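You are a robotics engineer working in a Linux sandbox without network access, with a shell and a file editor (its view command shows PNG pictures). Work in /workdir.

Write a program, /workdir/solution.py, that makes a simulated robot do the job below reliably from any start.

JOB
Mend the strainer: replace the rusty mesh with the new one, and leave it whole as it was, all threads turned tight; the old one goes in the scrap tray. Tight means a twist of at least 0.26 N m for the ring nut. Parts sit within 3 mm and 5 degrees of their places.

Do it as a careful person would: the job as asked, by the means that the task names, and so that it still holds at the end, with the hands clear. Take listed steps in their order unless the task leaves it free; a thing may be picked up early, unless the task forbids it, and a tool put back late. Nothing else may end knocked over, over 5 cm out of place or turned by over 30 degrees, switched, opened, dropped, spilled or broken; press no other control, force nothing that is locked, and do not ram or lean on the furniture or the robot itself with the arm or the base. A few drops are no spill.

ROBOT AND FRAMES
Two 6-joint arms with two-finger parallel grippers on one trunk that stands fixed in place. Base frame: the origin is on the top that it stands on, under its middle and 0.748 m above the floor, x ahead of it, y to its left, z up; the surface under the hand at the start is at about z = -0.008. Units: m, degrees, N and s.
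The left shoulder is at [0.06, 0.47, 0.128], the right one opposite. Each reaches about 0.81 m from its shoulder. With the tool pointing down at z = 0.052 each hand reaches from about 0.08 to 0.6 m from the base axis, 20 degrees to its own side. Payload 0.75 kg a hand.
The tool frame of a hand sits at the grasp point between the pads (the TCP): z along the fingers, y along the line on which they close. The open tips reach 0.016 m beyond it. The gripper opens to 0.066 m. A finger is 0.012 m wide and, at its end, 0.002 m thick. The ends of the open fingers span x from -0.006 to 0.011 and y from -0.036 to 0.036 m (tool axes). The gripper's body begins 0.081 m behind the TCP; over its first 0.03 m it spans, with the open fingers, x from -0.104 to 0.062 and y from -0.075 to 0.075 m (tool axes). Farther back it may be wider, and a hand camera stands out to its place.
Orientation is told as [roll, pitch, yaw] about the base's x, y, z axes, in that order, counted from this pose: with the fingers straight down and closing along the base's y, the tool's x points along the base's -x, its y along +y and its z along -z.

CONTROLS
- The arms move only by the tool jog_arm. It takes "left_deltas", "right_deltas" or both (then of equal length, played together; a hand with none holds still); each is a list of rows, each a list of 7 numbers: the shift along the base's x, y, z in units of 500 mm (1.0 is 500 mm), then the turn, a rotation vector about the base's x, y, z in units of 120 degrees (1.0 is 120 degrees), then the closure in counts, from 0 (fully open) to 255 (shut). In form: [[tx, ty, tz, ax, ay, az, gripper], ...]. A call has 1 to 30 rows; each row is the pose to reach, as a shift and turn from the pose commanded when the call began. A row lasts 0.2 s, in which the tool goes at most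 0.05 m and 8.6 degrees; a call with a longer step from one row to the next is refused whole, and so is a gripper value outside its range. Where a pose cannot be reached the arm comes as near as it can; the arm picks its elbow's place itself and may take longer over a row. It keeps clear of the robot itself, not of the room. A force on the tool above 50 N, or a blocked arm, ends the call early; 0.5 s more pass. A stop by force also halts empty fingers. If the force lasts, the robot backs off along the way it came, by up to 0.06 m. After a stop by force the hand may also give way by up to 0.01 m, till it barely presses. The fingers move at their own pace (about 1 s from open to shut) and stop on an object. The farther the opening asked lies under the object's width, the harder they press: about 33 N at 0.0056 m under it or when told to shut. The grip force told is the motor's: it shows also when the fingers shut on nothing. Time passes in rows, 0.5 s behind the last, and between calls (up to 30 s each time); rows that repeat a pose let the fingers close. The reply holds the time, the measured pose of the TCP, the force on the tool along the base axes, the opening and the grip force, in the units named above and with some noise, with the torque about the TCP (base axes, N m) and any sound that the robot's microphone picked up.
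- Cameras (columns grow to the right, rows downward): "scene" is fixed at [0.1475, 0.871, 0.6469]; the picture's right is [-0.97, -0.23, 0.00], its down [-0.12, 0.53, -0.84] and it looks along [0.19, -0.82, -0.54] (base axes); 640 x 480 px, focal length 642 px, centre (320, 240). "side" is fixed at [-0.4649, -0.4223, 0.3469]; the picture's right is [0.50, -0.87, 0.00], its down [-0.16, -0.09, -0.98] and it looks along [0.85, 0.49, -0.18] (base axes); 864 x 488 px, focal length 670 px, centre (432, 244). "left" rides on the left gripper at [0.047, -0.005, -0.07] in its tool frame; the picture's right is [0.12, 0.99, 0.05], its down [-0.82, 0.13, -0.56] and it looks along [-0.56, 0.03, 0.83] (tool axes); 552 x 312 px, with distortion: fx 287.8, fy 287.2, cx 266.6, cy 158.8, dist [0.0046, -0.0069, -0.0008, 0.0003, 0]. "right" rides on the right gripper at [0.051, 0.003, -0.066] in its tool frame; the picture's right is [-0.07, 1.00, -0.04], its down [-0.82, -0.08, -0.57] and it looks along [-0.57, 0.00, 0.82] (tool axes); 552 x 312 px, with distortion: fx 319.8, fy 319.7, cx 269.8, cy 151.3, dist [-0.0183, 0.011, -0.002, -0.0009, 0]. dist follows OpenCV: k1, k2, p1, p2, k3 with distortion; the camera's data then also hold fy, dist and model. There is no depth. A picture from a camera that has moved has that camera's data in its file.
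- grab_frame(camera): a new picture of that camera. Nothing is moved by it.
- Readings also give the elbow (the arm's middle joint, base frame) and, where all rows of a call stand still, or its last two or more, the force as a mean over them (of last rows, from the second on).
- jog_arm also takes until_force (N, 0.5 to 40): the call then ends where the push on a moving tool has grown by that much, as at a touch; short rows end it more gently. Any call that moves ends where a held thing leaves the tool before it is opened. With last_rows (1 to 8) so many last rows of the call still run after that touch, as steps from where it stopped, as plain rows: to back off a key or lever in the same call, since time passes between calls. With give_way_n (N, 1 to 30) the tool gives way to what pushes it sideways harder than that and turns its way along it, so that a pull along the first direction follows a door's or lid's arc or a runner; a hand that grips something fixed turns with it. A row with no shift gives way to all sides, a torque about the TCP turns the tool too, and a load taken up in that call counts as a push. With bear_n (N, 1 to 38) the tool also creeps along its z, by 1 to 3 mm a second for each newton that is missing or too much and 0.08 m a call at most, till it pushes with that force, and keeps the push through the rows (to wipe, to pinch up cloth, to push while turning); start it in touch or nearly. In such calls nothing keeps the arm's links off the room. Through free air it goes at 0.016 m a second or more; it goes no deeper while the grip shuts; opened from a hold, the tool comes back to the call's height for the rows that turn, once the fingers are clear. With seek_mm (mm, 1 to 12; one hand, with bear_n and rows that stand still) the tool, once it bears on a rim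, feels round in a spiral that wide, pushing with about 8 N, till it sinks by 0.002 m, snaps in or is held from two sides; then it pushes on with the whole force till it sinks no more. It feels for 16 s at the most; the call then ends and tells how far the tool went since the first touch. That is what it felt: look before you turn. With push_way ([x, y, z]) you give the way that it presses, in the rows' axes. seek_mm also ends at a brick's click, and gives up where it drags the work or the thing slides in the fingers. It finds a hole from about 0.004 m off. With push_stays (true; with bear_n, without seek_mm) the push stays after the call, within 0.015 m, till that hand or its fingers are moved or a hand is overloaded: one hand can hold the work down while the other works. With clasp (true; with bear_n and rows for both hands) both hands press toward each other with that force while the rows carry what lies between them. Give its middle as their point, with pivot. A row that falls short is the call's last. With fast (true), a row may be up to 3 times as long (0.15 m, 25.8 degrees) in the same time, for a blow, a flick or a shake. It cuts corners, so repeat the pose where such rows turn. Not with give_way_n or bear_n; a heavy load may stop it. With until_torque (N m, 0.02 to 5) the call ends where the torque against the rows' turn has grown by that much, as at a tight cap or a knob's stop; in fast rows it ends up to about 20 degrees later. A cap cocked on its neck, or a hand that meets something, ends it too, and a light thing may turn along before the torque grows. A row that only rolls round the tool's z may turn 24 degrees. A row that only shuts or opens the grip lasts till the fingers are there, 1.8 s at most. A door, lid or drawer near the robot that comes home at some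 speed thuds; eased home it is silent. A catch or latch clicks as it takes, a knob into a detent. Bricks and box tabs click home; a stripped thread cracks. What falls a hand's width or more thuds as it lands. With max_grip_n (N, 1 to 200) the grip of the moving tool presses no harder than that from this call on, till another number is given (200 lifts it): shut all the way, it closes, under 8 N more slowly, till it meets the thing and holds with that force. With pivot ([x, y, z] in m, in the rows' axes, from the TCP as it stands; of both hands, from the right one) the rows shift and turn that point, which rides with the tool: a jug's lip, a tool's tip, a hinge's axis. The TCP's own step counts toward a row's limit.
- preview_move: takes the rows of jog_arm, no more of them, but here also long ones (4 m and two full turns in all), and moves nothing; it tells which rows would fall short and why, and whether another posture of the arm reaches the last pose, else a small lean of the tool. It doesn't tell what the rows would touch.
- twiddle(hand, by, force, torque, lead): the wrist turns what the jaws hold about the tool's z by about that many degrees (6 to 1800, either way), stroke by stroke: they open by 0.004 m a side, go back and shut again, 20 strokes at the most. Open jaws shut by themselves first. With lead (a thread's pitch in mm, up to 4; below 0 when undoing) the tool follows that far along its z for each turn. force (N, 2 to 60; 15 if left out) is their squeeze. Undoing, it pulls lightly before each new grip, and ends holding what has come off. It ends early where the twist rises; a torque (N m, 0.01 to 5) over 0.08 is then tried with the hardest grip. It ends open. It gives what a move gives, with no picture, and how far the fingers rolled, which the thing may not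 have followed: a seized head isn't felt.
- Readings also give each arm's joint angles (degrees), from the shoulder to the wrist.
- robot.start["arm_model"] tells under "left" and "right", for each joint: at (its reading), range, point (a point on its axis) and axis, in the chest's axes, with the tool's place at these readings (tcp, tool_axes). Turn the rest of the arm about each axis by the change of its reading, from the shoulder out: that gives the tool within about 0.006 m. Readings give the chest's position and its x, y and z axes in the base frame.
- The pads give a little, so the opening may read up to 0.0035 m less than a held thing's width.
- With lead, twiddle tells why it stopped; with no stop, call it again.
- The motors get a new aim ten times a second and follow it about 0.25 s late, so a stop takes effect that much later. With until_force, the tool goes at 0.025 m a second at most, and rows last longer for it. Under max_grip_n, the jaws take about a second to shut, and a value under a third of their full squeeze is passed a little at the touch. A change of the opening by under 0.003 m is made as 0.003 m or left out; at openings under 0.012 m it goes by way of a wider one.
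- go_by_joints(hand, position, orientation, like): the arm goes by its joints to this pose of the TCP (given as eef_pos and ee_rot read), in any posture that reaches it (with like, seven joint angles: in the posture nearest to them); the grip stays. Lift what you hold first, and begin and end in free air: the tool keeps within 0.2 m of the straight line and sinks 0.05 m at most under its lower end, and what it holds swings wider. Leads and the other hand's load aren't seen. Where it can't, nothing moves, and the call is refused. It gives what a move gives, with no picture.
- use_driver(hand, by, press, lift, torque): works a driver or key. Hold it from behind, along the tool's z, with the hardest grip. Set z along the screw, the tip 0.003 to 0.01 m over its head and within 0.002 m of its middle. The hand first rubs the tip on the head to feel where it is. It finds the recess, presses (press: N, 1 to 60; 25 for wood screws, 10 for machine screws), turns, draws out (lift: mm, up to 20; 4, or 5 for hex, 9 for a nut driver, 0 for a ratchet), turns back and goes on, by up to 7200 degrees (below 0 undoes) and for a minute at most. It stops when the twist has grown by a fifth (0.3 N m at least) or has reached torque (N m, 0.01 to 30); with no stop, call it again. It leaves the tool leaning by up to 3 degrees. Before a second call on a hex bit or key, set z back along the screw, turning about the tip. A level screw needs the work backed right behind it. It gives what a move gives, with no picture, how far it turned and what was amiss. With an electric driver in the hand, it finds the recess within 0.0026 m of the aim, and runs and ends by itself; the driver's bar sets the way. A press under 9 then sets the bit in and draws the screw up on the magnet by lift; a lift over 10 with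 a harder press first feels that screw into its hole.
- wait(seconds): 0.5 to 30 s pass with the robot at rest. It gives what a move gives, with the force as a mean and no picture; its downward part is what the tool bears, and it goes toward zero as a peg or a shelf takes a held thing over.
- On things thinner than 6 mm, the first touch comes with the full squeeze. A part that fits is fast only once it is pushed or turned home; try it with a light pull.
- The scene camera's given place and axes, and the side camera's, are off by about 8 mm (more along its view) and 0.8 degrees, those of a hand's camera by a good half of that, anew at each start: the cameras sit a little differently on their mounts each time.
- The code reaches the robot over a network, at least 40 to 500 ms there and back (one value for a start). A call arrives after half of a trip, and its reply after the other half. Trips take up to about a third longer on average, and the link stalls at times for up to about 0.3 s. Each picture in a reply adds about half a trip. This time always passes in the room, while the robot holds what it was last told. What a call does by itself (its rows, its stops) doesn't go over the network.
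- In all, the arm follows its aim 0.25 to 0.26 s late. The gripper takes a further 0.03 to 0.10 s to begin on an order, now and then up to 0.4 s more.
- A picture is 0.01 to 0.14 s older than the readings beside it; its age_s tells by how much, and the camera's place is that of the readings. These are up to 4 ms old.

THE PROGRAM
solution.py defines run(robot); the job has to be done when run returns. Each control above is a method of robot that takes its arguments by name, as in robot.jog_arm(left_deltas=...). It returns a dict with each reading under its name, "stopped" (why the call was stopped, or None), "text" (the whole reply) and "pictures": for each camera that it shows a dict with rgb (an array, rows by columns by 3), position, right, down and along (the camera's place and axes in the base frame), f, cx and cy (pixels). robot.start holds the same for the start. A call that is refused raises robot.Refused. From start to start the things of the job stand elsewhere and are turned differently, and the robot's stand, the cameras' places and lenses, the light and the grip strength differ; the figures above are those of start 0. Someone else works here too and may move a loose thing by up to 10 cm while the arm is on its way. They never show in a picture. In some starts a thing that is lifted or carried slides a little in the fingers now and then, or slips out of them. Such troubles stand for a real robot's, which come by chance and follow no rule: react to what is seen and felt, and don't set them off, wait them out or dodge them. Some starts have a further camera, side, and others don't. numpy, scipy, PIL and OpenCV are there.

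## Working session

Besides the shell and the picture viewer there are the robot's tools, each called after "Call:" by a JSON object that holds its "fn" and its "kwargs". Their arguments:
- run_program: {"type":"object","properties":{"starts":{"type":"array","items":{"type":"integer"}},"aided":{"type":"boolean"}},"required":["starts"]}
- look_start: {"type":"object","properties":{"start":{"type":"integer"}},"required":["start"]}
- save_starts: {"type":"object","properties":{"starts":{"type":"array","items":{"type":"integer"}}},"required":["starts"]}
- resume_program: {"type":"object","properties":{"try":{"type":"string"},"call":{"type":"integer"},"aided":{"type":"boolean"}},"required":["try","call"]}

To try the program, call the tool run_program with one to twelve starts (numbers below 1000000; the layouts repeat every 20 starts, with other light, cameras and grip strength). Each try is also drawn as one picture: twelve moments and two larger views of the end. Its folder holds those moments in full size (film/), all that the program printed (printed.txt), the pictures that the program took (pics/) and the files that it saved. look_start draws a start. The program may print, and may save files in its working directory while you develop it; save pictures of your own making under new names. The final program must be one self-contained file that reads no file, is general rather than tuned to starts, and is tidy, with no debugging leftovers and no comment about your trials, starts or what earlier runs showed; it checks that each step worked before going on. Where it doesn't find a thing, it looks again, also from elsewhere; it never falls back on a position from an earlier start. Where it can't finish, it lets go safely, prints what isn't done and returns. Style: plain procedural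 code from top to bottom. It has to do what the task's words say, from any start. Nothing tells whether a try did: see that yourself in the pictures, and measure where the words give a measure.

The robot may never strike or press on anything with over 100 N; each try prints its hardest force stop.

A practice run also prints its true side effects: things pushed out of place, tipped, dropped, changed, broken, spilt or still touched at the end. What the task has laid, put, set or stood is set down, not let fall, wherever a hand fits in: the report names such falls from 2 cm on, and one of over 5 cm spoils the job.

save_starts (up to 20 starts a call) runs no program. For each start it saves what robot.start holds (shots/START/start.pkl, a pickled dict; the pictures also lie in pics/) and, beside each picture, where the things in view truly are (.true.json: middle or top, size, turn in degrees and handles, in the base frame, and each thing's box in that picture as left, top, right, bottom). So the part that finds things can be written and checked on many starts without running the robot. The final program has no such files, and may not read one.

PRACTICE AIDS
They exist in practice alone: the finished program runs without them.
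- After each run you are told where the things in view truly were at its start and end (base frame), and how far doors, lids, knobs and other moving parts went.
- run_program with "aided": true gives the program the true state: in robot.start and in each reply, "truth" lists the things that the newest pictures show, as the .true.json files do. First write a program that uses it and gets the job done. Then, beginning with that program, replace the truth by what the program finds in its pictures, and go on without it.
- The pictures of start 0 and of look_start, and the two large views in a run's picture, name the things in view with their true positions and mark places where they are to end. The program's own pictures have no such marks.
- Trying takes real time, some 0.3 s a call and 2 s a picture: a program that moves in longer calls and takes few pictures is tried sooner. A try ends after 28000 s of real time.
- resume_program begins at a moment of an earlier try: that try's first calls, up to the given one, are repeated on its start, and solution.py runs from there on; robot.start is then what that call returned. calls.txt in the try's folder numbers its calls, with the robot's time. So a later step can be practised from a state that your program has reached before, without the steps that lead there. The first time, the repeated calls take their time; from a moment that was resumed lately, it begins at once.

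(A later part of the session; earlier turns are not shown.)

```bash
cd /workdir && ls && ls runs | tail -5 && wc -l solution.py final_077.py v3/*.py && cat runs/078_*/out.txt 2>/dev/null | head -150
```

```text
__pycache__
bw.py
c1.py
c10.py
c11.py
c12.py
c13.py
c14.py
c15.py
c16.py
c2.py
c3.py
c4.py
c5.py
c6.py
c7.py
c8.py
c9.py
cal.py
ck.py
co.py
co2.py
co3.py
co4.py
dev
drift.py
ed.py
fg.py
final_055.py
final_073.py
final_077.py
fo.py
ga.py
ga2.py
ga3.py
ga4.py
ga5.py
ga6.py
ga7.py
ga8.py
ga9.py
gz.py
gz2.py
gz3.py
hd.py
hs.py
jl.py
js.py
kb.py
kd.py
kn.py
lint.py
lp.py
ly.py
ly2.py
ly3.py
ly4.py
mk.sh
mk2.sh
mk3.py
mont.py
ob.py
pics
pm.py
pol.py
res.py
rg.py
rr.py
rs.py
runs
see.py
shots
sl.py
sl2.py
sl3.py
solution.py
st.py
start0
tab.py
tp.py
tr.py
tw.py
ty.py
v2
v3
v3_029
v3_033
v3_039
v3_042
v3_045
v3_048
v3_049
v3_052b
v3_055
v3_062
v3_070
v3_073
v3_077
v3_knoboff
xp
xp_det.py
xp_det2.py
078_start338
078_start401
078_start402
078_start405
078_start514
  2055 solution.py
  1923 final_077.py
   329 v3/a_motion.py
   342 v3/b_vision.py
    54 v3/c_shapes.py
   120 v3/d_room.py
    56 v3/dbg.py
   375 v3/e_find.py
   332 v3/f_handle.py
   410 v3/g_job.py
    25 v3/pre.py
  6021 total
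#0 survey t 0.00 L 0 M 0
skew left -3.04 [67.9 31.9 -0.4] [ 0.5 -4.2  0.8]
skew right -0.02 [ 68.6 -30.   -1.9] [-0.6  0.3 -0.5]
confirm [172.   71.2  27.9] 0.26 0.11 True (array([171.4,  69.6,  30. ]), np.float64(0.3223631671655958), np.float64(0.19507336430251598), np.True_)
FOUND right new mesh [171.4  69.6  30. ] True (array([170.,  67.,  29.]), 0)
#1 open_up t 49.20 L 9 M 12
palm [ 0.9  0.2 76.5]
grip [ 0.2 -0.8 -0.4] 1.49
grip [-0.2  0.2  0.6] 1.75
grip [-0.6 -0.4  0.2] 1.41
grip [0.2 0.3 0.3] 1.43
grip [ 0.9 -1.   0.2] 0.57
lift bowl 10.90 -3.70 0.33 [-0.2 -0.4 -0.4] 0.19 [-2.4 -2.8  6. ]
#2 draw_plug t 326.50 L 35 M 149
lift plug 9.60 -2.50 0.32 [ 0.1 -0.2 -0.1] 0.32 [-0.  -0.2  0.2]
#3 free_old_mesh t 357.70 L 41 M 163
gauge old mesh 0.01 True 2.60 5.12
apart -50 0.33 [-16.9   1.9  50.9]
apart -25 0.32 [ 0.4  0.8 23.6]
apart -8 0.33 [-1.3  0.2  7.8]
apart 4 0.33 [-1.5  0.6 -3.6]
apart 13 0.34 [  0.4   0.4 -13.6]
#4 scrap t 418.10 L 51 M 180
FOUND right old mesh [373.1 -88.4  34.2] True (array([372., -89.,  33.]), 180)
DROP plug [181.5 285.   95.3]
#5 fetch plug t 467.30 L 56 M 202
FOUND left plug [184.6 280.6  12.4] True (array([185., 279.,  12.]), 0)
GOT plug (array([186., 278.,  43.]), 0) 13.60 500.10
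DROP plug [172.5 273.2 108.3]
#6 fetch plug t 510.30 L 63 M 221
FOUND left plug [164.9 263.8  11.5] True (array([165., 263.,  12.]), 0)
GOT plug (array([167., 263.,  43.]), 1) 13.60 545.00
DROP plug [174.6 283.8  90.5]
#7 fetch plug t 556.60 L 70 M 241
FOUND left plug [171.  283.1  12.9] True (array([172., 282.,  12.]), 0)
GOT plug (array([173., 281.,  44.]), 1) 13.60 592.30
DROP plug [173.5 282.2 105.1]
#8 fetch plug t 602.30 L 77 M 261
FOUND left plug [170.3 279.2  13.2] True (array([171., 278.,  12.]), 0)
GOT plug (array([171., 277.,  43.]), 1) 13.60 638.20
DROP plug [290.4 251.5 131.4]
   !! 647.80 left cycles/drop/grip/nudge None thud
#9 fetch plug t 649.90 L 84 M 282
confirm [301.8 268.2   8. ] 0.27 0.18 False (array([300.7, 267.7,   9.1]), np.float64(0.2851906047147863), np.float64(0.20733666751119825), np.False_)
FOUND left plug [300.7 267.7   9.1] False (array([299., 268.,  14.]), 51)
lying left plug [300.7 267.7   9.1] -108.28 35 0 0
last 0.25 bare plug [ 9.6  1.1 16.8] [ 33.8  -1.7 -94.1]
tip -23.62 26.40 [-0.3 -0.2 17.7] [370.   63.1  -0. ] 37.31 26.04
FOUND left plug [359.4  61.8  11.5] True (array([357.,  60.,  12.]), 0)
GOT plug (array([357.,  59.,  38.]), 1) 13.60 774.20
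DROP plug [172.8 279.2  88.5]
#10 fetch plug t 787.40 L 102 M 347
FOUND left plug [176.9 277.7  12. ] True (array([177., 277.,  12.]), 0)
GOT plug (array([178., 276.,  45.]), 0) 13.60 825.50
DROP plug [181.2 287.2 103.4]
#11 fetch plug t 835.20 L 109 M 368
confirm [188.  281.3  10.6] 0.30 0.28 False (array([188.1, 279.8,  12. ]), np.float64(0.34978877581082857), np.float64(0.3193762463524763), np.True_)
FOUND left plug [188.1 279.8  12. ] True (array([188., 280.,  12.]), 0)
GOT plug (array([190., 279.,  45.]), 0) 13.60 875.50
DROP plug [176.8 280.5  98.6]
#12 fetch plug t 888.50 L 117 M 390
FOUND left plug [180.9 279.   13.3] True (array([181., 277.,  12.]), 0)
GOT plug (array([184., 277.,  44.]), 0) 13.60 923.30
#0 survey t 0.00 L 0 M 0
skew left -0.47 [71.6 20.3  1.9] [-0.3 -0.7  1.5]
skew right 2.34 [ 71.7 -22.6  -0.9] [0.6 3.  0.1]
confirm [ 108.5 -166.3   30.9] 0.36 0.23 True (array([ 108.6, -167.9,   32.9]), np.float64(0.4284447004210274), np.float64(0.3211576003073292), np.True_)
FOUND right new mesh [ 108.6 -167.9   32.9] True (array([ 111., -169.,   30.]), 0)
#1 open_up t 55.30 L 11 M 14
palm [ 1.1 -0.2 76.9]
grip [ 0.  -0.5 -0.1] -0.44
grip [ 0.1  0.9 -0.5] 0.79
grip [-0.5 -0.3 -0.6] 0.28
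grip [-0.1 -0.4  0.1] 0.61
grip [-0.3 -0.7  0.2] 1.58
lift bowl 10.00 -3.50 0.34 [ 0.4 -0.   0.3] 0.18 [-0.9 -2.9  6.3]
#2 draw_plug t 278.50 L 38 M 160
lift plug 11.10 -1.20 0.30 [ 0.5 -0.  -0.6] 0.17 [-2.7  1.4  6.5]
#3 free_old_mesh t 313.10 L 44 M 184
gauge old mesh 0.02 True 3.61 0.42
apart -50 0.33 [-10.1   0.8  45.4]
apart -25 0.33 [ 0.7  2.3 24.7]
apart -8 0.36 [0.8 1.6 7.3]
apart 4 0.35 [ 0.3 -0.4 -5.8]
apart 13 0.35 [  1.8   0.9 -14. ]
#4 scrap t 364.00 L 54 M 202
FOUND right old mesh [ 282.7 -203.1   34.2] True (array([ 284., -205.,   34.]), 180)
DROP plug [190.5 127.8 118. ]
#5 fetch plug t 402.00 L 59 M 223
confirm [343.2 151.1   6.7] 0.18 0.12 False (array([332.4, 156.2,  11. ]), np.float64(0.22764840377004522), np.float64(0.19877455743029715), np.False_)
FOUND left plug [332.4 156.2  11. ] False (array([329., 156.,  14.]), 122)
lying left plug [332.4 156.2  11. ] -169.76 35 0 1.22
last 0.35 upturned plug [ 9.2 -0.2 16.2] [ 30.7  -3.9 -95.1]
tip -20.27 25.50 [-0.5 -0.2 16. ] [307.   50.6  -0.3] 45.49 27.18
FOUND left plug [306.8  44.6  14.4] True (array([304.,  46.,  13.]), 180)
Trouble: the plug stood upside down.
SLID plug [-2.5  0.3  3.1]
apart -50 0.35 [-12.2   0.3  50.6]
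apart -30 0.31 [ 0.1  2.7 25.7]
apart -20 0.30 [ 0.1  0.1 17.6]
apart -15 0.27 [ 0.3  2.8 13. ]
Trouble: the fingers missed the plug.
apart -50 0.30 [-7.6  1.5 41.9]
apart -50 0.32 [-15.1  -0.1  51.4]
apart -30 0.32 [-2.8 -0.7 34.3]
apart -20 0.29 [-0.3  0.9 18. ]
apart -15 0.32 [-0.9  1.  15. ]
confirm [316.9  -1.7  11.6] 0.33 0.30 True (array([316.7,  -1.6,  12.1]), np.float64(0.32919010749230015), np.float64(0.2894880121588827), np.True_)
FOUND left plug [316.7  -1.6  12.1] True (array([313.,   0.,  13.]), 0)
GOT plug (array([313.,   2.,  40.]), 1) 13.60 721.70
DROP plug [168.5 178.7  86.6]
#6 fetch plug t 733.40 L 108 M 387
confirm [169.7 180.3  10.3] 0.26 0.20 False (array([169.9, 180.6,   9.5]), np.float64(0.2365184921816171), np.float64(0.17229610309004784), np.False_)
FOUND left plug [169.9 180.6   9.5] False (array([166., 182.,  15.]), 51)
lying left plug [169.9 180.6   9.5] -2.47 35 0 0
last 0.28 bare plug [12.3  1.5 16.1] [ 21.    2.4 -97.7]
tip -13.52 25.80 [ 1.8 -0.6 13.8] [307.   50.6  -0.3] 45.49 23.85
FOUND left plug [301.7  48.9  11.5] True (array([299.,  50.,  13.]), 0)
GOT plug (array([300.,  51.,  41.]), 0) 13.60 834.20
DROP plug [200.3 126.7 105.5]
   !! 841.50 left cycles/drop/grip/nudge None thud
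#7 fetch plug t 843.20 L 126 M 454
confirm [337.8 109.5   6.1] 0.18 0.09 False (array([331.6, 113.1,  13.3]), np.float64(0.2158330859559955), np.float64(0.1887886979832099), np.False_)
FOUND left plug [331.6 113.1  13.3] False (array([329., 113.,  14.]), 122)
lying left plug [331.6 113.1  13.3] 152.59 5 0 0
last 0.38 upturned plug [ 0.8 -0.4 20.9] [ 75.1  -5.  -65.9]
tip -52.78 26.00 [-9.3  0.2 13.2] [307.   50.6  -0.3] 45.49 29.81
FOUND left plug [311.2  49.5  15.2] True (array([308.,  50.,  13.]), 180)
SLID plug [-4.   0.7  4.6]
Trouble: the plug stood upside down.
apart -50 0.30 [-15.1  -0.8  47. ]
apart -30 0.32 [ 0.7 -1.7 34.2]
apart -20 0.26 [-0.6  2.6 17.5]
apart -15 0.29 [ 1.9 -0.2 11.3]
confirm [315.6  -6.4  10.8] 0.32 0.29 True (array([315. ,  -5.5,  12.2]), np.float64(0.32457964236919695), np.float64(0.28189280343752715), np.True_)
FOUND left plug [315.   -5.5  12.2] True (array([312.,  -5.,  13.]), 0)
GOT plug (array([312.,  -6.,  40.]), 1) 13.60 1097.90
#0 survey t 0.00 L 0 M 0
skew left 0.55 [65.3 36.1 -1. ] [-1.7 -0.1  0.9]
skew right -0.26 [ 66.1 -34.2  -1.2] [-0.7 -0.   0.7]
confirm [ 190.1 -116.7   29.8] 0.37 0.23 True (array([ 188.9, -117. ,   30.4]), np.float64(0.3524777064813632), np.float64(0.25931395404040813), np.True_)
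FOUND right new mesh [ 188.9 -117.    30.4] True (array([ 189., -121.,   29.]), 0)
#1 open_up t 37.00 L 9 M 12
palm [ 1.3 -0.  76. ]
grip [ 0.1  0.1 -0.2] 1.23
grip [-0.5 -0.2  0.1] 3.89
grip [ 0.4  0.2 -0.6] 8.57
grip [-0.2 -0.7  0.2] 9.09
grip [-0.7  0.4 -0.4] 14.76
lift bowl 9.70 -3.00 0.31 [0.4 0.1 0.1] 0.18 [-1.  -2.3  5.1]
```

```bash
cd /workdir && ls runs/078_start514; cat runs/078_start514/out.txt | sed -n 20,140p
```

```text
calls.txt
film
film.png
log.pkl
moves.pkl
out.txt
pics
printed.txt
solution.py
steps.pkl
apart -25 0.33 [ 0.9  2.2 20.1]
apart -8 0.33 [ 2.4 -0.7  5.3]
apart 4 0.34 [-1.8  1.  -2.9]
apart 13 0.32 [ -1.1   0.7 -13.9]
#4 scrap t 363.50 L 53 M 219
FOUND right old mesh [ 385.6 -208.4   32.9] True (array([ 385., -211.,   33.]), 180)
DROP plug [218.7 112.   88.8]
#5 fetch plug t 403.50 L 58 M 242
confirm [306.8  25.    7.1] 0.16 0.08 False (array([300.2,  33.6,  11.4]), np.float64(0.24095589487176192), np.float64(0.2129487117100507), np.False_)
FOUND left plug [300.2  33.6  11.4] False (array([297.,  35.,  14.]), 51)
lying left plug [300.2  33.6  11.4] 83.48 5 0 12.50
last 0.24 bare plug [ 0.2  0.2 21.4] [ 72.   -1.3 -69.4]
tip -45.48 26.90 [-4.3  0.3 12.9] [281.6  88.2  -1.7] 45.11 28.35
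FOUND left plug [281.6  81.1  10. ] True (array([278.,  82.,  12.]), 0)
GOT plug (array([278.,  83.,  42.]), 1) 13.40 521.20
DROP plug [237.5 150.9 114.9]
#6 fetch plug t 530.20 L 76 M 314
confirm [84.  -8.5  5.6] 0.29 0.27 True (array([84.2, -4.1,  4.6]), np.float64(0.34497236497331374), np.float64(0.2627686445808245), np.True_)
FOUND left plug [84.2 -4.1  4.6] True (array([80., -5.,  4.]), 0)
Trouble: the fingers did not meet the plug.
FOUND left plug [85.8 -7.2  5.2] True (array([81., -8.,  4.]), 0)
Trouble: the fingers did not meet the plug.
FOUND left plug [86.2 -8.5  4.4] True (array([82., -9.,  4.]), 0)
Trouble: the fingers did not meet the plug.
FOUND left plug [86.6 -8.1  4.8] True (array([82., -9.,  4.]), 0)
GOT plug (array([ 85., -10.,  35.]), 2) 13.40 753.40
DROP plug [272.6 159.4  87.7]
#7 fetch plug t 766.90 L 100 M 472
confirm [340.9 157.9   8.4] 0.20 0.07 False (array([339. , 159.9,   8.3]), np.float64(0.23155275325185246), np.float64(0.20828640031126827), np.False_)
FOUND left plug [339.  159.9   8.3] False (array([334., 161.,  13.]), 122)
lying left plug [339.  159.9   8.3] -177.51 20 0 0
last 0.36 upturned plug [ 6.   1.4 17.9] [ 52.2   0.  -85.3]
tip -32.86 26.90 [-3.6  0.3 17.2] [281.6  88.2  -1.7] 45.11 28.37
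FOUND left plug [282.2  80.5  13.3] True (array([279.,  82.,  12.]), 180)
SLID plug [-5.6 -0.   3.4]
Trouble: the plug stood upside down.
apart -50 0.28 [-14.7   3.4  48.7]
apart -30 0.31 [-0.3  2.1 29.5]
apart -20 0.28 [ 1.6  0.9 15.5]
apart -15 0.25 [ 0.3 -0.9 14.8]
Trouble: the fingers missed the plug.
apart -50 0.32 [-14.    2.8  56.5]
apart -30 0.27 [-4.5  2.8 37.1]
apart -30 0.28 [ 0.1 -0.1 29.1]
apart -20 0.25 [ 1.   2.7 17.4]
apart -15 0.24 [-1.3 -1.6 14.4]
FOUND left plug [250.3  53.2  11.4] True (array([247.,  53.,  12.]), 0)
GOT plug (array([247.,  52.,  41.]), 1) 13.40 1055.80
```

```bash
cd /workdir && cat v3/f_handle.py
```

```text
# ---------------------------------------------------------------- handling parts

MEETING = np.array([200.0, 0.0, 265.0])
DISC_WIDTH = 27.0

# How a part is held: fit to go on the head, so that the other hand has to take it over, or across the plug's disc.
PROPER, AWRY, ACROSS = range(3)


def upright(hand, spot, R):
    """The tool pose near these axes at which the held part stands on a spot; with none, the TCP is there."""
    held = S.held[hand]
    if not held:
        return spot, R
    R = turn_onto(R @ held.axes[:, 2], UP) @ R
    return spot - R @ held.origin, R


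def seize(hand, name, origin, axes, grasp=PROPER):
    """Shut the fingers on a part that has this pose. A plug held by its spigot, the wider end, is held awry."""
    kind = PARTS[name]
    p, R = place(hand), tool_axes(hand)
    excess = grip(hand, 0) - (DISC_WIDTH if grasp == ACROSS else kind.width)
    if abs(excess) > 4:
        grip(hand, kind.gape)
        raise Trouble("the fingers missed the %s" % name)
    origin, axes = between_pads(R.T @ (origin - p), R.T @ axes)
    grasp = AWRY if name == "plug" and grasp == PROPER and excess > 1 else grasp
    S.held[hand] = types.SimpleNamespace(name=name, stack=dict(kind.carried), origin=origin, axes=axes, grasp=grasp)
    S.loose.pop(name, None)


def release(hand):
    """Let the held part go and rise clear of it."""
    kind = PARTS[S.held[hand].name]
    ease(hand)
    p, R, top = place(hand), tool_axes(hand), hull(S.held[hand].stack, *held_pose(hand))[:, 2].max()
    S.held[hand] = None
    grip(hand, kind.gape)
    glide(hand, drawn_in(hand, np.r_[p[:2], top + 30], R), R, 10)


def close_in(hand, name, foot, R):
    """The last step before a grip: the plug's short handle is found by touching the disc under it."""
    if name == "plug":
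        grip(hand, 20)
        if not feel(hand, foot + 18 * UP, R, 6):
            raise Trouble("the fingers did not meet the plug")


def take(hand, name, tilt=0.0):
    """Pick up a loose part."""
    kind = PARTS[name]
    fit = find_standing(hand, name)
    above = fit.origin + (kind.height + 35) * UP
    R = stance(hand, fit.origin + kind.hold * UP, kind.gape, max(tilt, tilt_for(hand, above)), but=[name])
    travel(hand, above, R)
    for height, across in ((kind.height + 25, 2), (kind.height + 12, 1.2), (kind.hold, 0.8), (kind.hold, 1.2)):
        fit.axes = np.eye(3)
        fit = follow(watch(hand), name, fit, 30 if height > kind.height + 10 else 7)
        settle(hand, fit.origin + height * UP, R, across)
        if height > kind.height + 20:
            grip(hand, kind.gape)
    close_in(hand, name, fit.origin, R)
    seize(hand, name, fit.origin, np.eye(3))
    watch(hand)
    glide(hand, place(hand) + 30 * UP, R, 10)
    watch(hand)
    if S.held[hand].grasp == AWRY:
        raise Trouble("the %s stood upside down" % name)


def take_lying(hand, name, fit):
    """Pick up a lying part with the finger tips on the ground: a mesh by one end, a plug across its disc."""
    middle = middle_of(name, fit)
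    lack, yaw, tilt, bank = lying_stance(hand, name, fit)
    print("lying", hand, name, middle, yaw, tilt, bank, lack)  # DBG
    if lack > 32:
        raise Trouble("the hand does not get at the lying %s" % name)
    R, ahead = lying_axes(yaw, tilt, bank), 0 if name == "plug" else tilt / 7 - 22
    travel(hand, middle - 30 * about_z(yaw)[:, 0] - 85 * R[:, 2], R)
    grip(hand, 48)
    for distance, above in ((45, 0), (18, 4), (3, 7)):
        fit = follow(watch(hand), name, fit, 10 + distance / 2)
        yaw += wrap(bearing(fit.axes[:, 2]) - yaw, 180)
        R, way = lying_axes(yaw, tilt, bank), about_z(yaw)[:, 0]
        p = middle_of(name, fit) + ahead * way + 11 * np.cross(way, R[:, 1]) + above * UP - distance * R[:, 2]
        settle(hand, p, R, 1.5)
    fit = follow(watch(hand), name, fit, 10)
    print("last", fit.score, *fit.stack, tool_axes(hand).T @ (middle_of(name, fit) - place(hand)), tool_axes(hand).T @ fit.axes[:, 2] * 100)  # DBG
    grip(hand, 36)
    if not feel(hand, p - 25 * UP, R, 5):
        raise Trouble("the fingers did not get down to the %s" % name)
    ease(hand)
    if name == "plug":
        seize(hand, name, fit.origin, fit.axes, ACROSS)
        S.held[hand].stack = fit.stack
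    else:
        seize(hand, name, middle_of(name, fit) + way * PARTS[name].height / 2, turn_onto(UP, -way), AWRY)
    glide(hand, place(hand) - 60 * R[:, 2], R, 10)
    watch(hand)


def ready_place(hand):
    return MEETING + [35, 175 * SIDE[hand], 0]


def detect_offer(view, stack, origin, axes, reach):
    """The part that the other hand holds out, within this reach of a guess."""
    def merit(fit):
        return fit.score - 0.02 * norm(fit.origin - origin) / reach - 0.12 * norm(fit.axes[:, 2] - axes[:, 2])

    places = [entry for z in np.linspace(-0.5, 0.5, 5) * reach for entry in scan(view, stack, origin + z * axes[:, 2], axes, reach, axes[:, :2])]
    fits = close_fits(view, stack, places + [(1, origin, axes)], (4, 4, 6, 2.5, 2.5, 0.01), 0)
    if not fits:
        raise Trouble("the %s hand does not see what is held out" % view.hand)
    return max(fits + along_ray(view, max(fits, key=merit), 0), key=merit)


def reach_for_offer(hand, stack, origin, axes, facing, depths):
    """Bring the TCP to these depths along a part that is held out; it goes on only where two looks agree."""
    fit = detect_offer(watch(hand), stack, origin, axes, 55)
    for _ in range(10):
        R = turn_onto(facing[:, 2], fit.axes[:, 2]) @ facing
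        settle(hand, fit.origin + R @ [15 if depths[0] < -30 else 0, 0, depths[0]], R, 1.5, 1.5)
        before, fit = fit, detect_offer(watch(hand), stack, fit.origin, fit.axes, 30 if depths[0] < -20 else 8)
        print("apart", depths[0], fit.score, tool_axes(hand).T @ (fit.origin - place(hand)))  # DBG
        depths = depths[1:] if norm(fit.origin - before.origin) < 4 + abs(depths[0]) / 8 else depths
        if not depths:
            return fit
    raise Trouble("the %s hand does not get to what is held out" % hand)


def hand_over(giver, name):
    """One hand holds a part out sideways, foot first; the other grips that end and draws it out of the fingers or off its plug."""
    taker, held, shape = OTHER[giver], S.held[giver], PARTS[name].shape
    toward, foot = np.array([0.0, SIDE[giver], 0.0]), held.stack[shape]
    if held.name == name:
        stack, depths = ({"upturned plug": 0}, [-50, -30, -20, -15]) if name == "plug" else ({"mesh end": 0}, [-50, -25, -8, 7])
    else:
        stack, depths = {shape: 0, "plug": -foot}, [-50, -25, -8, 4, 13]
    offer = posture(-90 * SIDE[giver], 35) if shape == "mesh" and held.grasp == AWRY else DOWN
    offer, facing = turn_onto(offer @ held.axes[:, 2], toward) @ offer, turn_onto(-UP, toward) @ DOWN
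    grip(taker, WIDE)
    for hand in (giver, taker):
        travel(hand, ready_place(hand), DOWN)
    S.at_work = set(HANDS)
    try:
        glide(giver, MEETING - offer @ (held.origin + foot * held.axes[:, 2]), offer)
        glide(taker, MEETING - 85 * toward + 30 * facing[:, 0], facing)
        watch(giver)
        origin, axes = held_pose(giver)
        fit = reach_for_offer(taker, stack, origin + foot * axes[:, 2], axes, facing, depths)
        if name == "plug":
            grip(taker, 21)
            creep(taker, place(taker) + 6 * fit.axes[:, 2], tool_axes(taker))
        seize(taker, name, fit.origin + PARTS[name].height * fit.axes[:, 2], fit.axes @ DOWN)
        if held.name == name:
            S.held[giver] = None
            grip(giver, WIDE)
        glide(taker, place(taker) - 45 * fit.axes[:, 2], tool_axes(taker), 3)
        del held.stack[shape]
    finally:
        for hand in (taker, giver):
            glide(hand, ready_place(hand), DOWN)
    for hand in HANDS:
        watch(hand)


def find_standing(hand, name):
    """Find a loose part; one that lies is first stood up, by the other hand if only that gets at it."""
    for _ in range(3):
        take_turn(hand)
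        grip(hand, WIDE)
        fit = find_part(hand, name)
        if stands(fit):
            return fit
        set_aside(OTHER[hand])
        picker = min((hand, OTHER[hand]), key=lambda one: max(lying_stance(one, name, fit)[0], 20))
        take_turn(picker)
        take_lying(picker, name, fit if picker == hand else find_part(picker, name))
        set_aside(picker)
    raise Trouble("the %s does not stay upright" % name)


def set_aside(hand):
    """Stand what the hand holds on the board; what it holds awry is passed to the other hand for that."""
    if S.held[hand] and S.held[hand].grasp == AWRY:
        hand_over(hand, S.held[hand].name)
        hand = OTHER[hand]
    if S.held[hand]:
        take_turn(hand)
        spot = free_spot(hand, S.held[hand].name)
        if S.held[hand].grasp == ACROSS:
            tip_up(hand, spot)
        else:
            put_down(hand, spot)


def tip_up(hand, spot):
    """Set down a plug that is held across its disc as near upright as the hand can tilt; it rocks the rest of the way."""
    tilt = np.clip(bearing(-S.held[hand].axes[::-2, 2]), -33, 37)
    R = stance(hand, spot + 17 * UP, WIDE, tilt, aside=75)
    print("tip", bearing(-S.held[hand].axes[::-2, 2]), opening(hand), S.held[hand].origin, spot, yaw_of(R), clearance(spot + 17 * UP, R, WIDE, obstacles(hand)))  # DBG
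    travel(hand, spot + 35 * UP, R)
    if not feel(hand, spot, R, 6):
        raise Trouble("the plug found no footing")
    S.last_seen["plug"] = spot
    release(hand)


def put_down(hand, spot):
    """Stand the held part on a spot."""
    name = S.held[hand].name
    kind = PARTS[name]
    R = stance(hand, spot + kind.hold * UP, kind.gape, but=["tray"] if name == "old mesh" else [])
    spot = spot - min(S.held[hand].stack.values()) * UP
    travel(hand, *upright(hand, spot + 35 * UP, R))
    watch(hand)
    glide(hand, *upright(hand, spot + 12 * UP, R), 10)
    if not feel(hand, *upright(hand, spot - 20 * UP, R), 6):
        raise Trouble("the %s found no footing" % name)
    S.loose[name] = S.last_seen[name] = held_pose(hand)[0]
    release(hand)


def broadside(hand):
    """The roll of the wrist at which the head's pipes lie to either side of the picture."""
    return wrap(S.heading[hand] + 90 - outward(hand, S.head[hand]), 180)


def head_stance(hand, height):
    """Tool axes for work on the head: broadside on, where the reach allows."""
    p = S.head[hand] + height * UP
    tilt = tilt_for(hand, p)
    return posture(outward(hand, p) + (0 if tilt else broadside(hand)), tilt)


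def hover(hand, height, R, across=0.7):
    """Bring the held part's foot, or else the TCP, onto the head's axis at this height."""
    for _ in range(4):
        settle(hand, *upright(hand, S.head[hand] + height * UP, R), across)
        view = watch(hand)
        sight_head(view)
        off = upright(hand, S.head[hand] + height * UP, R)[0] - place(hand)
        if norm(off[:2]) < across + 0.2 and abs(off[2]) < 2.5:
            break
    return view


def come_over(hand, height, R):
    travel(hand, *upright(hand, S.head[hand] + height * UP, R))
    sight_head(watch(hand), (5, 5, 4, 1, 1, 4))
    hover(hand, height, R, 1.5)


def lift_off(hand, name):
    """Draw the uppermost part off the head."""
    kind = PARTS[name]
    foot = S.stack[kind.shape]
    grip(hand, WIDE)
    find_head(hand)
    R = head_stance(hand, foot + kind.hold + kind.draw)
    come_over(hand, foot + kind.height + 28, R)
    grip(hand, kind.gape)
    hover(hand, foot + kind.hold, R, 0.9)
    close_in(hand, name, S.head[hand] + foot * UP, R)
    seize(hand, name, S.head[hand] + foot * UP, np.eye(3))
    p = place(hand)
    glide(hand, p + 12 * UP, R, 3)
    for _ in range(6):
        if place(hand)[2] < p[2] + 8:
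            nudge(hand, 3)
    view, rise = watch(hand), place(hand)[2] - p[2]
    fits = [track(view, {"head": 0}, S.head[hand] + z * UP, about_z(S.heading[hand]), (2, 2, 1.5, 1, 1, 3)) for z in (0, rise)]
    print("lift", name, rise, support(hand), *[x for fit in fits for x in (fit.score, fit.origin - S.head[hand])])  # DBG
    if rise < 8 or best(fits).origin[2] > S.head[hand][2] + 0.6 * rise:
        feel(hand, p - 3 * UP, R, 6)
        release(hand)
        raise Trouble("the %s does not come off" % name)
    set_stage(kind.stage - 1)
    for _ in range(3):
        rest_of_way = S.head[hand][2] + foot + kind.draw - held_pose(hand)[0][2]
        if rest_of_way > 7:
            glide(hand, drawn_in(hand, np.r_[p[:2], place(hand)[2] + rest_of_way], R), R, 6)
            watch(hand)


def pass_gate(hand, before, behind, leeway, step, R):
    """Line the held part up at one height and lower it past another; where it catches, try a little to the side."""
    if held_pose(hand)[0][2] > S.head[hand][2] + before + 15:
        feel(hand, *upright(hand, S.head[hand] + (before + 4) * UP, R), 7, 5)
    for offset in spots_round(np.zeros(3), ((0, 1), (leeway, 5), (1.9 * leeway, 8))):
        hover(hand, before, R, 0.6)
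        feel(hand, *upright(hand, S.head[hand] + offset + (behind - 1) * UP, R), 8, step)
        print("gate", S.held[hand].name, held_pose(hand)[0] - S.head[hand], behind)  # DBG
        if held_pose(hand)[0][2] < S.head[hand][2] + behind:
            return
    raise Trouble("the %s does not go in" % S.held[hand].name)


def carry_height(name):
    """The TCP's height over the board when it holds this part just clear of the head."""
    kind = PARTS[name]
    return SEATS[kind.shape] + kind.hold + kind.draw


def can_seat(hand, name):
    """Whether the hand holds this part in such a way that it can bring it upright over the head."""
    if not S.held[hand] or S.held[hand].name != name or S.held[hand].grasp != PROPER:
        return False
    p, R = upright(hand, S.head[hand] + (carry_height(name) - PARTS[name].hold) * UP, head_stance(hand, carry_height(name)))
    return stretch(hand, p, as_read(hand, p, R)) < WRIST_REACH - 2


def seat(hand, name):
    """Lower the held part onto the head and push it home."""
    kind = PARTS[name]
    home = SEATS[kind.shape]
    find_head(hand, yaw_of(head_stance(hand, carry_height(name))))
    R = head_stance(hand, carry_height(name))
    come_over(hand, home + kind.draw, R)
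    for before, behind, leeway, step in kind.gates:
        pass_gate(hand, home + before, home + behind, leeway, step, R)
    if not feel(hand, *upright(hand, S.head[hand] + (home - 8) * UP, R), 8):
        raise Trouble("the %s missed its seat" % name)
    feel(hand, place(hand) - 15 * UP, tool_axes(hand), kind.push)
    print("seat", name, held_pose(hand)[0] - S.head[hand])  # DBG
    set_stage(kind.stage)
    release(hand)
```

```bash
cd /workdir && cat v3/g_job.py
```

```text
# ---------------------------------------------------------------- the ring nut

PITCH, RING_WIDTH, BOWL_WIDTH, STROKE = 2.0, 55, 38.5, 150
RING_LOOSE, RING_NEAR, RING_DEEP = 53.0, 47.2, 46.5
MOUTH_RADIUS, MOUTH_HEIGHT = 15.9, 60
TIGHT, FIRM, PUSH = 0.26, 0.42, 8


def straddle(hand):
    """Lower the open hand over the knob; gives the height that it reads when its palm touches."""
    take_turn(hand)
    grip(hand, WIDE)
    find_head(hand)
    R = head_stance(hand, 180)
    come_over(hand, 180, R)
    hover(hand, 125, R, 1.5)
    hover(hand, 85, R, 0.9)
    if not feel(hand, S.head[hand] + 70 * UP, R, 5, 1.5):
        raise Trouble("the hand did not meet the knob")
    print("palm", place(hand) - S.head[hand])  # DBG
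    S.first_place = place(hand) - S.drift
    return place(hand)[2]


def swivel(hand, angle, height):
    """Roll the wrist of the open hand to this angle, at this height round the bowl; gives the tool's upright axes."""
    glide(hand, np.r_[place(hand)[:2], height], posture(yaw_of(tool_axes(hand))))
    roll(hand, angle - wrist(hand))
    sight_head(watch(hand), (3, 3, 1.5, 0.5, 0.5, 6))
    return posture(yaw_of(tool_axes(hand)))


def ring_and_bowl(hand):
    """In the tool's axes: where the ring nut lies, and how far off its middle the bowl's mouth shows through the clear wall."""
    view, stack = watch(hand), {"ring": S.stack["ring"] - MOUTH_HEIGHT}
    ring = track(view, stack, S.head[hand] + MOUTH_HEIGHT * UP, np.eye(3), (1.5, 1.5, 1, 0.1, 0.1, 0.01)).origin
    angles, steps = np.radians(np.arange(-66, 67, 2)), np.linspace(-2, 2, 81)
    ways = np.c_[np.cos(angles), np.sin(angles)]
    points = ring + (MOUTH_RADIUS + steps)[:, None] * (ways @ view.tool[:, :2].T * [1, 1, 0])[:, None]
    blue = view.picture["rgb"] @ np.float32([-0.35, 0, 1])
    fan = cv2.remap(blue, pixels_of(view, points).astype(np.float32), None, cv2.INTER_CUBIC, borderMode=cv2.BORDER_REPLICATE)
    edge, shift = steps[np.gradient(cv2.GaussianBlur(fan, (0, 0), sigmaX=6, sigmaY=1.5), axis=1).argmax(1)], np.zeros(2)
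    for loss in ("soft_l1", "cauchy"):
        shift = least_squares(lambda x: ways @ x - edge, shift, loss=loss, f_scale=0.15).x
    return (view.tool.T @ (ring - view.tcp))[:2], shift


def grip_ring(hand, start, height):
    """Take hold of the ring nut at this height, with the wrist rolled to this angle."""
    for _ in range(3):
        R = swivel(hand, start, height + 7)
        hover(hand, height + 2 - floor(hand), R, 0.9)
        for _ in range(4):
            settle(hand, np.r_[S.head[hand][:2], height], R, 1.1, 0.6)
            rest(hand)
            if -0.8 < place(hand)[2] - height < 0.6 and norm((place(hand) - S.head[hand])[:2]) < 1.5:
                break
        print("grip", place(hand) - np.r_[S.head[hand][:2], height], S.heading[hand] - S.first_heading)  # DBG
        if abs(grip(hand, RING_WIDTH - 7) - RING_WIDTH) < 3:
            return
        grip(hand, WIDE)
        height -= 0.7
    raise Trouble("the fingers miss the ring nut")


def centre_bowl(hand, palm):
    """Lightly pinch the loose bowl from two sides by turns until it shows in the nut's middle from both.
    The hand stands a little off the axis, so that rolling the wrist shifts the fingers finely."""
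    centred = False
    for side in range(8):
        R = swivel(hand, 90 * (side % 2), palm + 14)
        settle(hand, np.r_[(S.head[hand] - 3 * R[:, 0])[:2], palm + 11], R, 0.6, 1)
        rest(hand)
        rec = []  # DBG
        for pinches in range(12):
            ring, bowl = ring_and_bowl(hand)
            rec.append('%.2f,%.2f(%.1f)' % (*bowl, ring[1]))  # DBG
            if centred and abs(bowl[1]) < 0.13:
                print("  pinch", *rec)  # DBG
                return
            centred = abs(bowl[1]) < 0.11
            if centred:
                break
            roll(hand, bearing([8, bowl[1] if pinches else -ring[1]]))
            grip(hand, BOWL_WIDTH)
            grip(hand, BOWL_WIDTH + 8)
        grip(hand, WIDE)
        print("  pinch", *rec)  # DBG


def bear(hand, force):
    """Press on the strainer with this force, which keeps it from turning on the board."""
    for _ in range(8):
        if abs(force - support(hand)) > 3:
            roll(hand, 0, press=np.clip(force - support(hand), -12, 12))


def turn_ring(hand, angle, step, force):
    """One part of a stroke, in which the hand follows the thread and keeps its push; gives how far it turned."""
    rise, before = min(angle / 360 * PITCH, RING_LOOSE - S.stack["ring"]), wrist(hand)
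    roll(hand, angle, step, rise, 0.6 * (force - support(hand)))
    if opening(hand) < RING_WIDTH - 4:
        raise Trouble("the fingers slipped off the ring nut")
    turned = wrist(hand) - before
    S.stack["ring"] = np.clip(S.stack["ring"] + turned / 360 * PITCH, RING_DEEP, RING_LOOSE)
    return turned


def leave_ring(hand):
    """Let go of the ring nut, and note how far all work on it has dragged the head over the board."""
    rest(hand)
    S.drift = (place(hand) - S.first_place) * [1, 1, 0]
    grip(hand, WIDE)


def crack_loose(hand):
    """Start the held ring nut turning back, slowly and pressing hard."""
    bear(hand, 25)
    for _ in range(4):
        turn_ring(hand, 6, 2, 25)
    if twist(hand) < -0.3:
        raise Trouble("the ring nut sticks")


def unscrew():
    hand = S.worker
    palm, undone = straddle(hand), 0
    for _ in range(12):
        grip_ring(hand, -STROKE, palm + 3)
        if not undone:
            crack_loose(hand)
        bear(hand, PUSH)
        while wrist(hand) < STROKE - 5 and not fell_short():
            undone += turn_ring(hand, min(60, STROKE - wrist(hand)), 15, PUSH)
        leave_ring(hand)
        if undone > 1380:
            return
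    raise Trouble("the ring nut does not come undone")


def slack():
    """How far the ring nut may still be turned quickly."""
    return (S.stack["ring"] - RING_NEAR) / PITCH * 360


def run_down(hand, palm):
    """Turn the ring nut down in long strokes to just short of its seat."""
    for _ in range(10):
        if slack() < 10:
            return
        grip_ring(hand, STROKE, palm + 3.5 + slack() / 300)
        bear(hand, PUSH)
        while slack() > 5 and wrist(hand) > 5 - STROKE and place(hand)[2] > palm + 1 and twist(hand) < TIGHT and not fell_short():
            turn_ring(hand, -min(45, wrist(hand) + STROKE, slack()), 15, PUSH)
        if twist(hand) > TIGHT:
            S.stack["ring"] = RING_NEAR
        leave_ring(hand)


def head_turn(hand):
    """How far the head has been turned clockwise on the board."""
    return wrap(S.first_heading - S.heading[hand], 180)


def set_back(hand, palm):
    """Where the head has drifted or turned on the board, take its weight by the ring nut and set it back as it stood."""
    for _ in range(4):
        swivel(hand, broadside(hand), palm + 14)
        print("head turn", head_turn(hand), S.drift)  # DBG
        if norm(S.drift) > 33:
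            shift, angle = -S.drift, 0.0
        elif abs(head_turn(hand)) > 12:
            shift, angle = np.zeros(3), head_turn(hand)
        else:
            return
        grip_ring(hand, broadside(hand), palm + 3.4)
        p, S.head[hand] = place(hand) + shift, S.head[hand] + shift
        try:
            glide(hand, p + 8 * UP, tool_axes(hand), 3)
            print("lifted", place(hand) - p, support(hand))  # DBG
            roll(hand, angle, 3)
            feel(hand, p - 5 * UP, tool_axes(hand), 5)
        finally:
            leave_ring(hand)


def tighten(hand, palm):
    """Turn on in small steps until the twist is well above the one asked for; that margin shrinks while pads or head slip.
    The palm is kept off the knob, so that all the twist goes into the ring nut. Gives the nut's height where it last ran free."""
    idle, wanted, free = [0.05], FIRM, S.stack["ring"]
    for _ in range(8):
        grip_ring(hand, 30, palm + 3.4)
        if head_turn(hand) > 20:
            raise Trouble("the head turns along with the ring nut")
        bear(hand, 9)
        efforts = 0
        while wrist(hand) > -STROKE and place(hand)[2] > palm + 1 and efforts < 9 and not fell_short():
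            turn_ring(hand, -1.8, 2, 10 + 1.5 * efforts)
            if twist(hand) < np.median(idle) + 0.1:
                idle.append(twist(hand))
                free = S.stack["ring"]
            elif twist(hand) > np.median(idle) + 0.18:
                efforts += 1
                nudge(hand, rows=3)
                print("tight", twist(hand), np.median(idle), wanted, place(hand)[2] - palm, support(hand), (RING_LOOSE - free) * 180)  # DBG
                if twist(hand) > np.median(idle) + wanted and place(hand)[2] > palm + 1:
                    print("The ring nut is tightened with %.2f N m." % (twist(hand) - np.median(idle)))
                    return free
                wanted = max(wanted - 0.012, TIGHT + 0.05)
        leave_ring(hand)
    raise Trouble("the ring nut does not get tight")


def screw():
    """The ring nut seats at its proper height only on a centred bowl; where it runs deeper, it is backed off for another go."""
    hand = S.worker
    palm = straddle(hand)
    run_down(hand, palm)
    for goes_left in reversed(range(5)):
        set_back(hand, palm)
        centre_bowl(hand, palm)
        if tighten(hand, palm) > RING_DEEP + 0.15 or not goes_left:
            break
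        S.stack["ring"] = RING_DEEP
        crack_loose(hand)
        turn_ring(hand, -slack(), 15, PUSH)
        leave_ring(hand)
    leave_ring(hand)
    set_back(hand, palm)


# ---------------------------------------------------------------- the job

def begin(robot):
    S.robot, S.reply = robot, robot.start
    S.arm = {hand: arm_model(robot.start, hand) for hand in HANDS}
    S.lean = {hand: np.eye(3) for hand in HANDS}
    S.skew, S.closure, S.held = dict.fromkeys(HANDS, 0.0), dict.fromkeys(HANDS, 0), dict.fromkeys(HANDS)
    S.aim = {hand: forward(hand, read_joints(hand) + 0.67 * SAG)[:2] for hand in HANDS}
    S.strain = {hand: np.zeros(6) for hand in HANDS}
    S.white = {hand: white_of(robot.start["pictures"][hand]) for hand in HANDS}
    S.mount, S.told_mount, S.head, S.heading, S.loose, S.last_seen = {}, {}, {}, {}, {}, {}
    S.tray, S.mirages, S.at_work, S.troubled = None, [], set(HANDS), False
    set_stage(WHOLE)
    for hand in HANDS:
        calibrate(hand, robot.start["pictures"][hand])


def survey():
    for hand in HANDS:
        take_turn(hand)
        find_head(hand)
        square_up(hand)
    S.worker = min(HANDS, key=lambda hand: stretch(hand, S.head[hand]))
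    S.first_heading, S.drift = S.heading[S.worker], np.zeros(3)
    find_tray("right")
    find_standing("right", "new mesh")


def open_up():
    """Undo the ring nut and set the bowl aside, with the nut and the knob on it."""
    hand = S.worker
    if S.stage == WHOLE:
        unscrew()
        spot = free_spot(hand, "bowl")
        lift_off(hand, "bowl")
        put_down(hand, spot)
    set_aside(hand)


def draw_plug():
    take_turn("left")
    if S.stage == PLUGGED:
        lift_off("left", "plug")


def free_old_mesh():
    """Take the old mesh off the head or, where it has come along with the plug, off that."""
    if S.held["right"] or "old mesh" in S.last_seen:
        return
    hanging = S.held["left"].stack if S.held["left"] else {}
    hanging["mesh"] = SEATS["mesh"] - SEATS["plug"]
    take_turn("right")
    set_stage(BARE)
    if gauge(find_head("right"), "old mesh"):
        del hanging["mesh"]
        set_stage(MESHED)
        lift_off("right", "old mesh")
    elif S.held["left"]:
        hand_over("left", "old mesh")


def scrap():
    take_turn("right")
    for _ in range(5):
        find_tray("right")
        if S.held["right"]:
            put_down("right", S.tray)
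        elif norm((middle_of("old mesh", find_part("right", "old mesh")) - S.tray)[:2]) < 45:
            return
        else:
            take("right", "old mesh")
    raise Trouble("the old mesh has not been seen in the tray")


def fit_part(name):
    """Put a part on the head and see that it sits there; if it sits badly, it is taken off again."""
    kind, hand = PARTS[name], fitter(name)
    take_turn(hand)
    if S.stage < kind.stage:
        if not can_seat(hand, name):
            set_aside(hand)
            take(hand, name, tilt_for(hand, S.head[hand] + carry_height(name) * UP))
        seat(hand, name)
    else:
        find_head(hand)
    if name == "bowl":
        S.stack["ring"] = RING_LOOSE
    view = watch(hand)
    sight_head(view)
    sitting = gauge(view, name) or gauge(find_head(hand), name)
    if not sitting:
        set_stage(kind.stage - 1)
        S.last_seen[name] = S.head[hand]
        raise Trouble("the %s is not on the head" % name)
    if sitting[0] > (3.5 if name == "bowl" else 8) or sitting[1] > 9:
        lift_off(hand, name)
        raise Trouble("the %s sat badly" % name)


def press_plug():
    """Press on the plug's disc with both finger tips until plug and mesh are home."""
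    hand = "left"
    find_head(hand)
    R = head_stance(hand, 150)
    for force in (26, 33, 40):
        come_over(hand, 140, R)
        hover(hand, SEATS["plug"] + PARTS["plug"].hold, R, 0.9)
        close_in(hand, "plug", S.head[hand] + SEATS["plug"] * UP, R)
        feel(hand, place(hand) - 15 * UP, tool_axes(hand), force)
        ease(hand)
        grip(hand, PARTS["plug"].gape)
        rise, slant = gauge(hover(hand, 145, R, 2), "plug") or (np.inf, np.inf)
        if rise < 2.4 and slant < 3:
            return
    if rise > 4 or slant > 5:
        raise Trouble("the plug does not go home")


def clear_hands():
    for hand in HANDS:
        set_aside(hand)
    take_turn(None)


def recover():
    """After trouble: see what is still held, open the empty hands, rise clear of everything and finish standing a part up."""
    S.reply = S.robot.wait(seconds=1.5)
    for hand in HANDS:
        if S.held[hand] and opening(hand) < 5:
            lose(hand)
        if hand in S.at_work:
            ease(hand)
            if not S.held[hand]:
                grip(hand, WIDE)
            p, R = place(hand), tool_axes(hand)
            glide(hand, drawn_in(hand, np.r_[p[:2], max(p[2], safe_height(hand, p, p))], R), R, 10)
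    for hand, held in dict(S.held).items():
        if held and (held.grasp != PROPER or hand != fitter(held.name)):
            set_aside(hand)


def attempt(step, *arguments):
    """Do a step, several times over if need be; tells whether it worked."""
    for _ in range(6):
        try:
            if S.troubled:
                recover()
            S.troubled = False
            step(*arguments)
            return True
        except (Trouble, S.robot.Refused) as trouble:
            print("Trouble: %s." % trouble)
            S.troubled = True
    return False


def run(robot):
    begin(robot)
    steps = [
        ("find the parts", survey),
        ("open the strainer", open_up),
        ("draw the plug", draw_plug),
        ("take the old mesh out", free_old_mesh),
        ("put the old mesh in the tray", scrap),
        ("fit the new mesh", fit_part, "new mesh"),
        ("fit the plug", fit_part, "plug"),
        ("press the plug home", press_plug),
        ("fit the bowl", fit_part, "bowl"),
        ("tighten the ring nut", screw),
    ]
    stuck = False
    for text, step, *arguments in steps:
        if stuck or not attempt(step, *arguments):
            print("Not done: %s." % text)
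            stuck = stuck or step is not scrap
    if not attempt(clear_hands):
        print("Not done: take the hands clear.")
```

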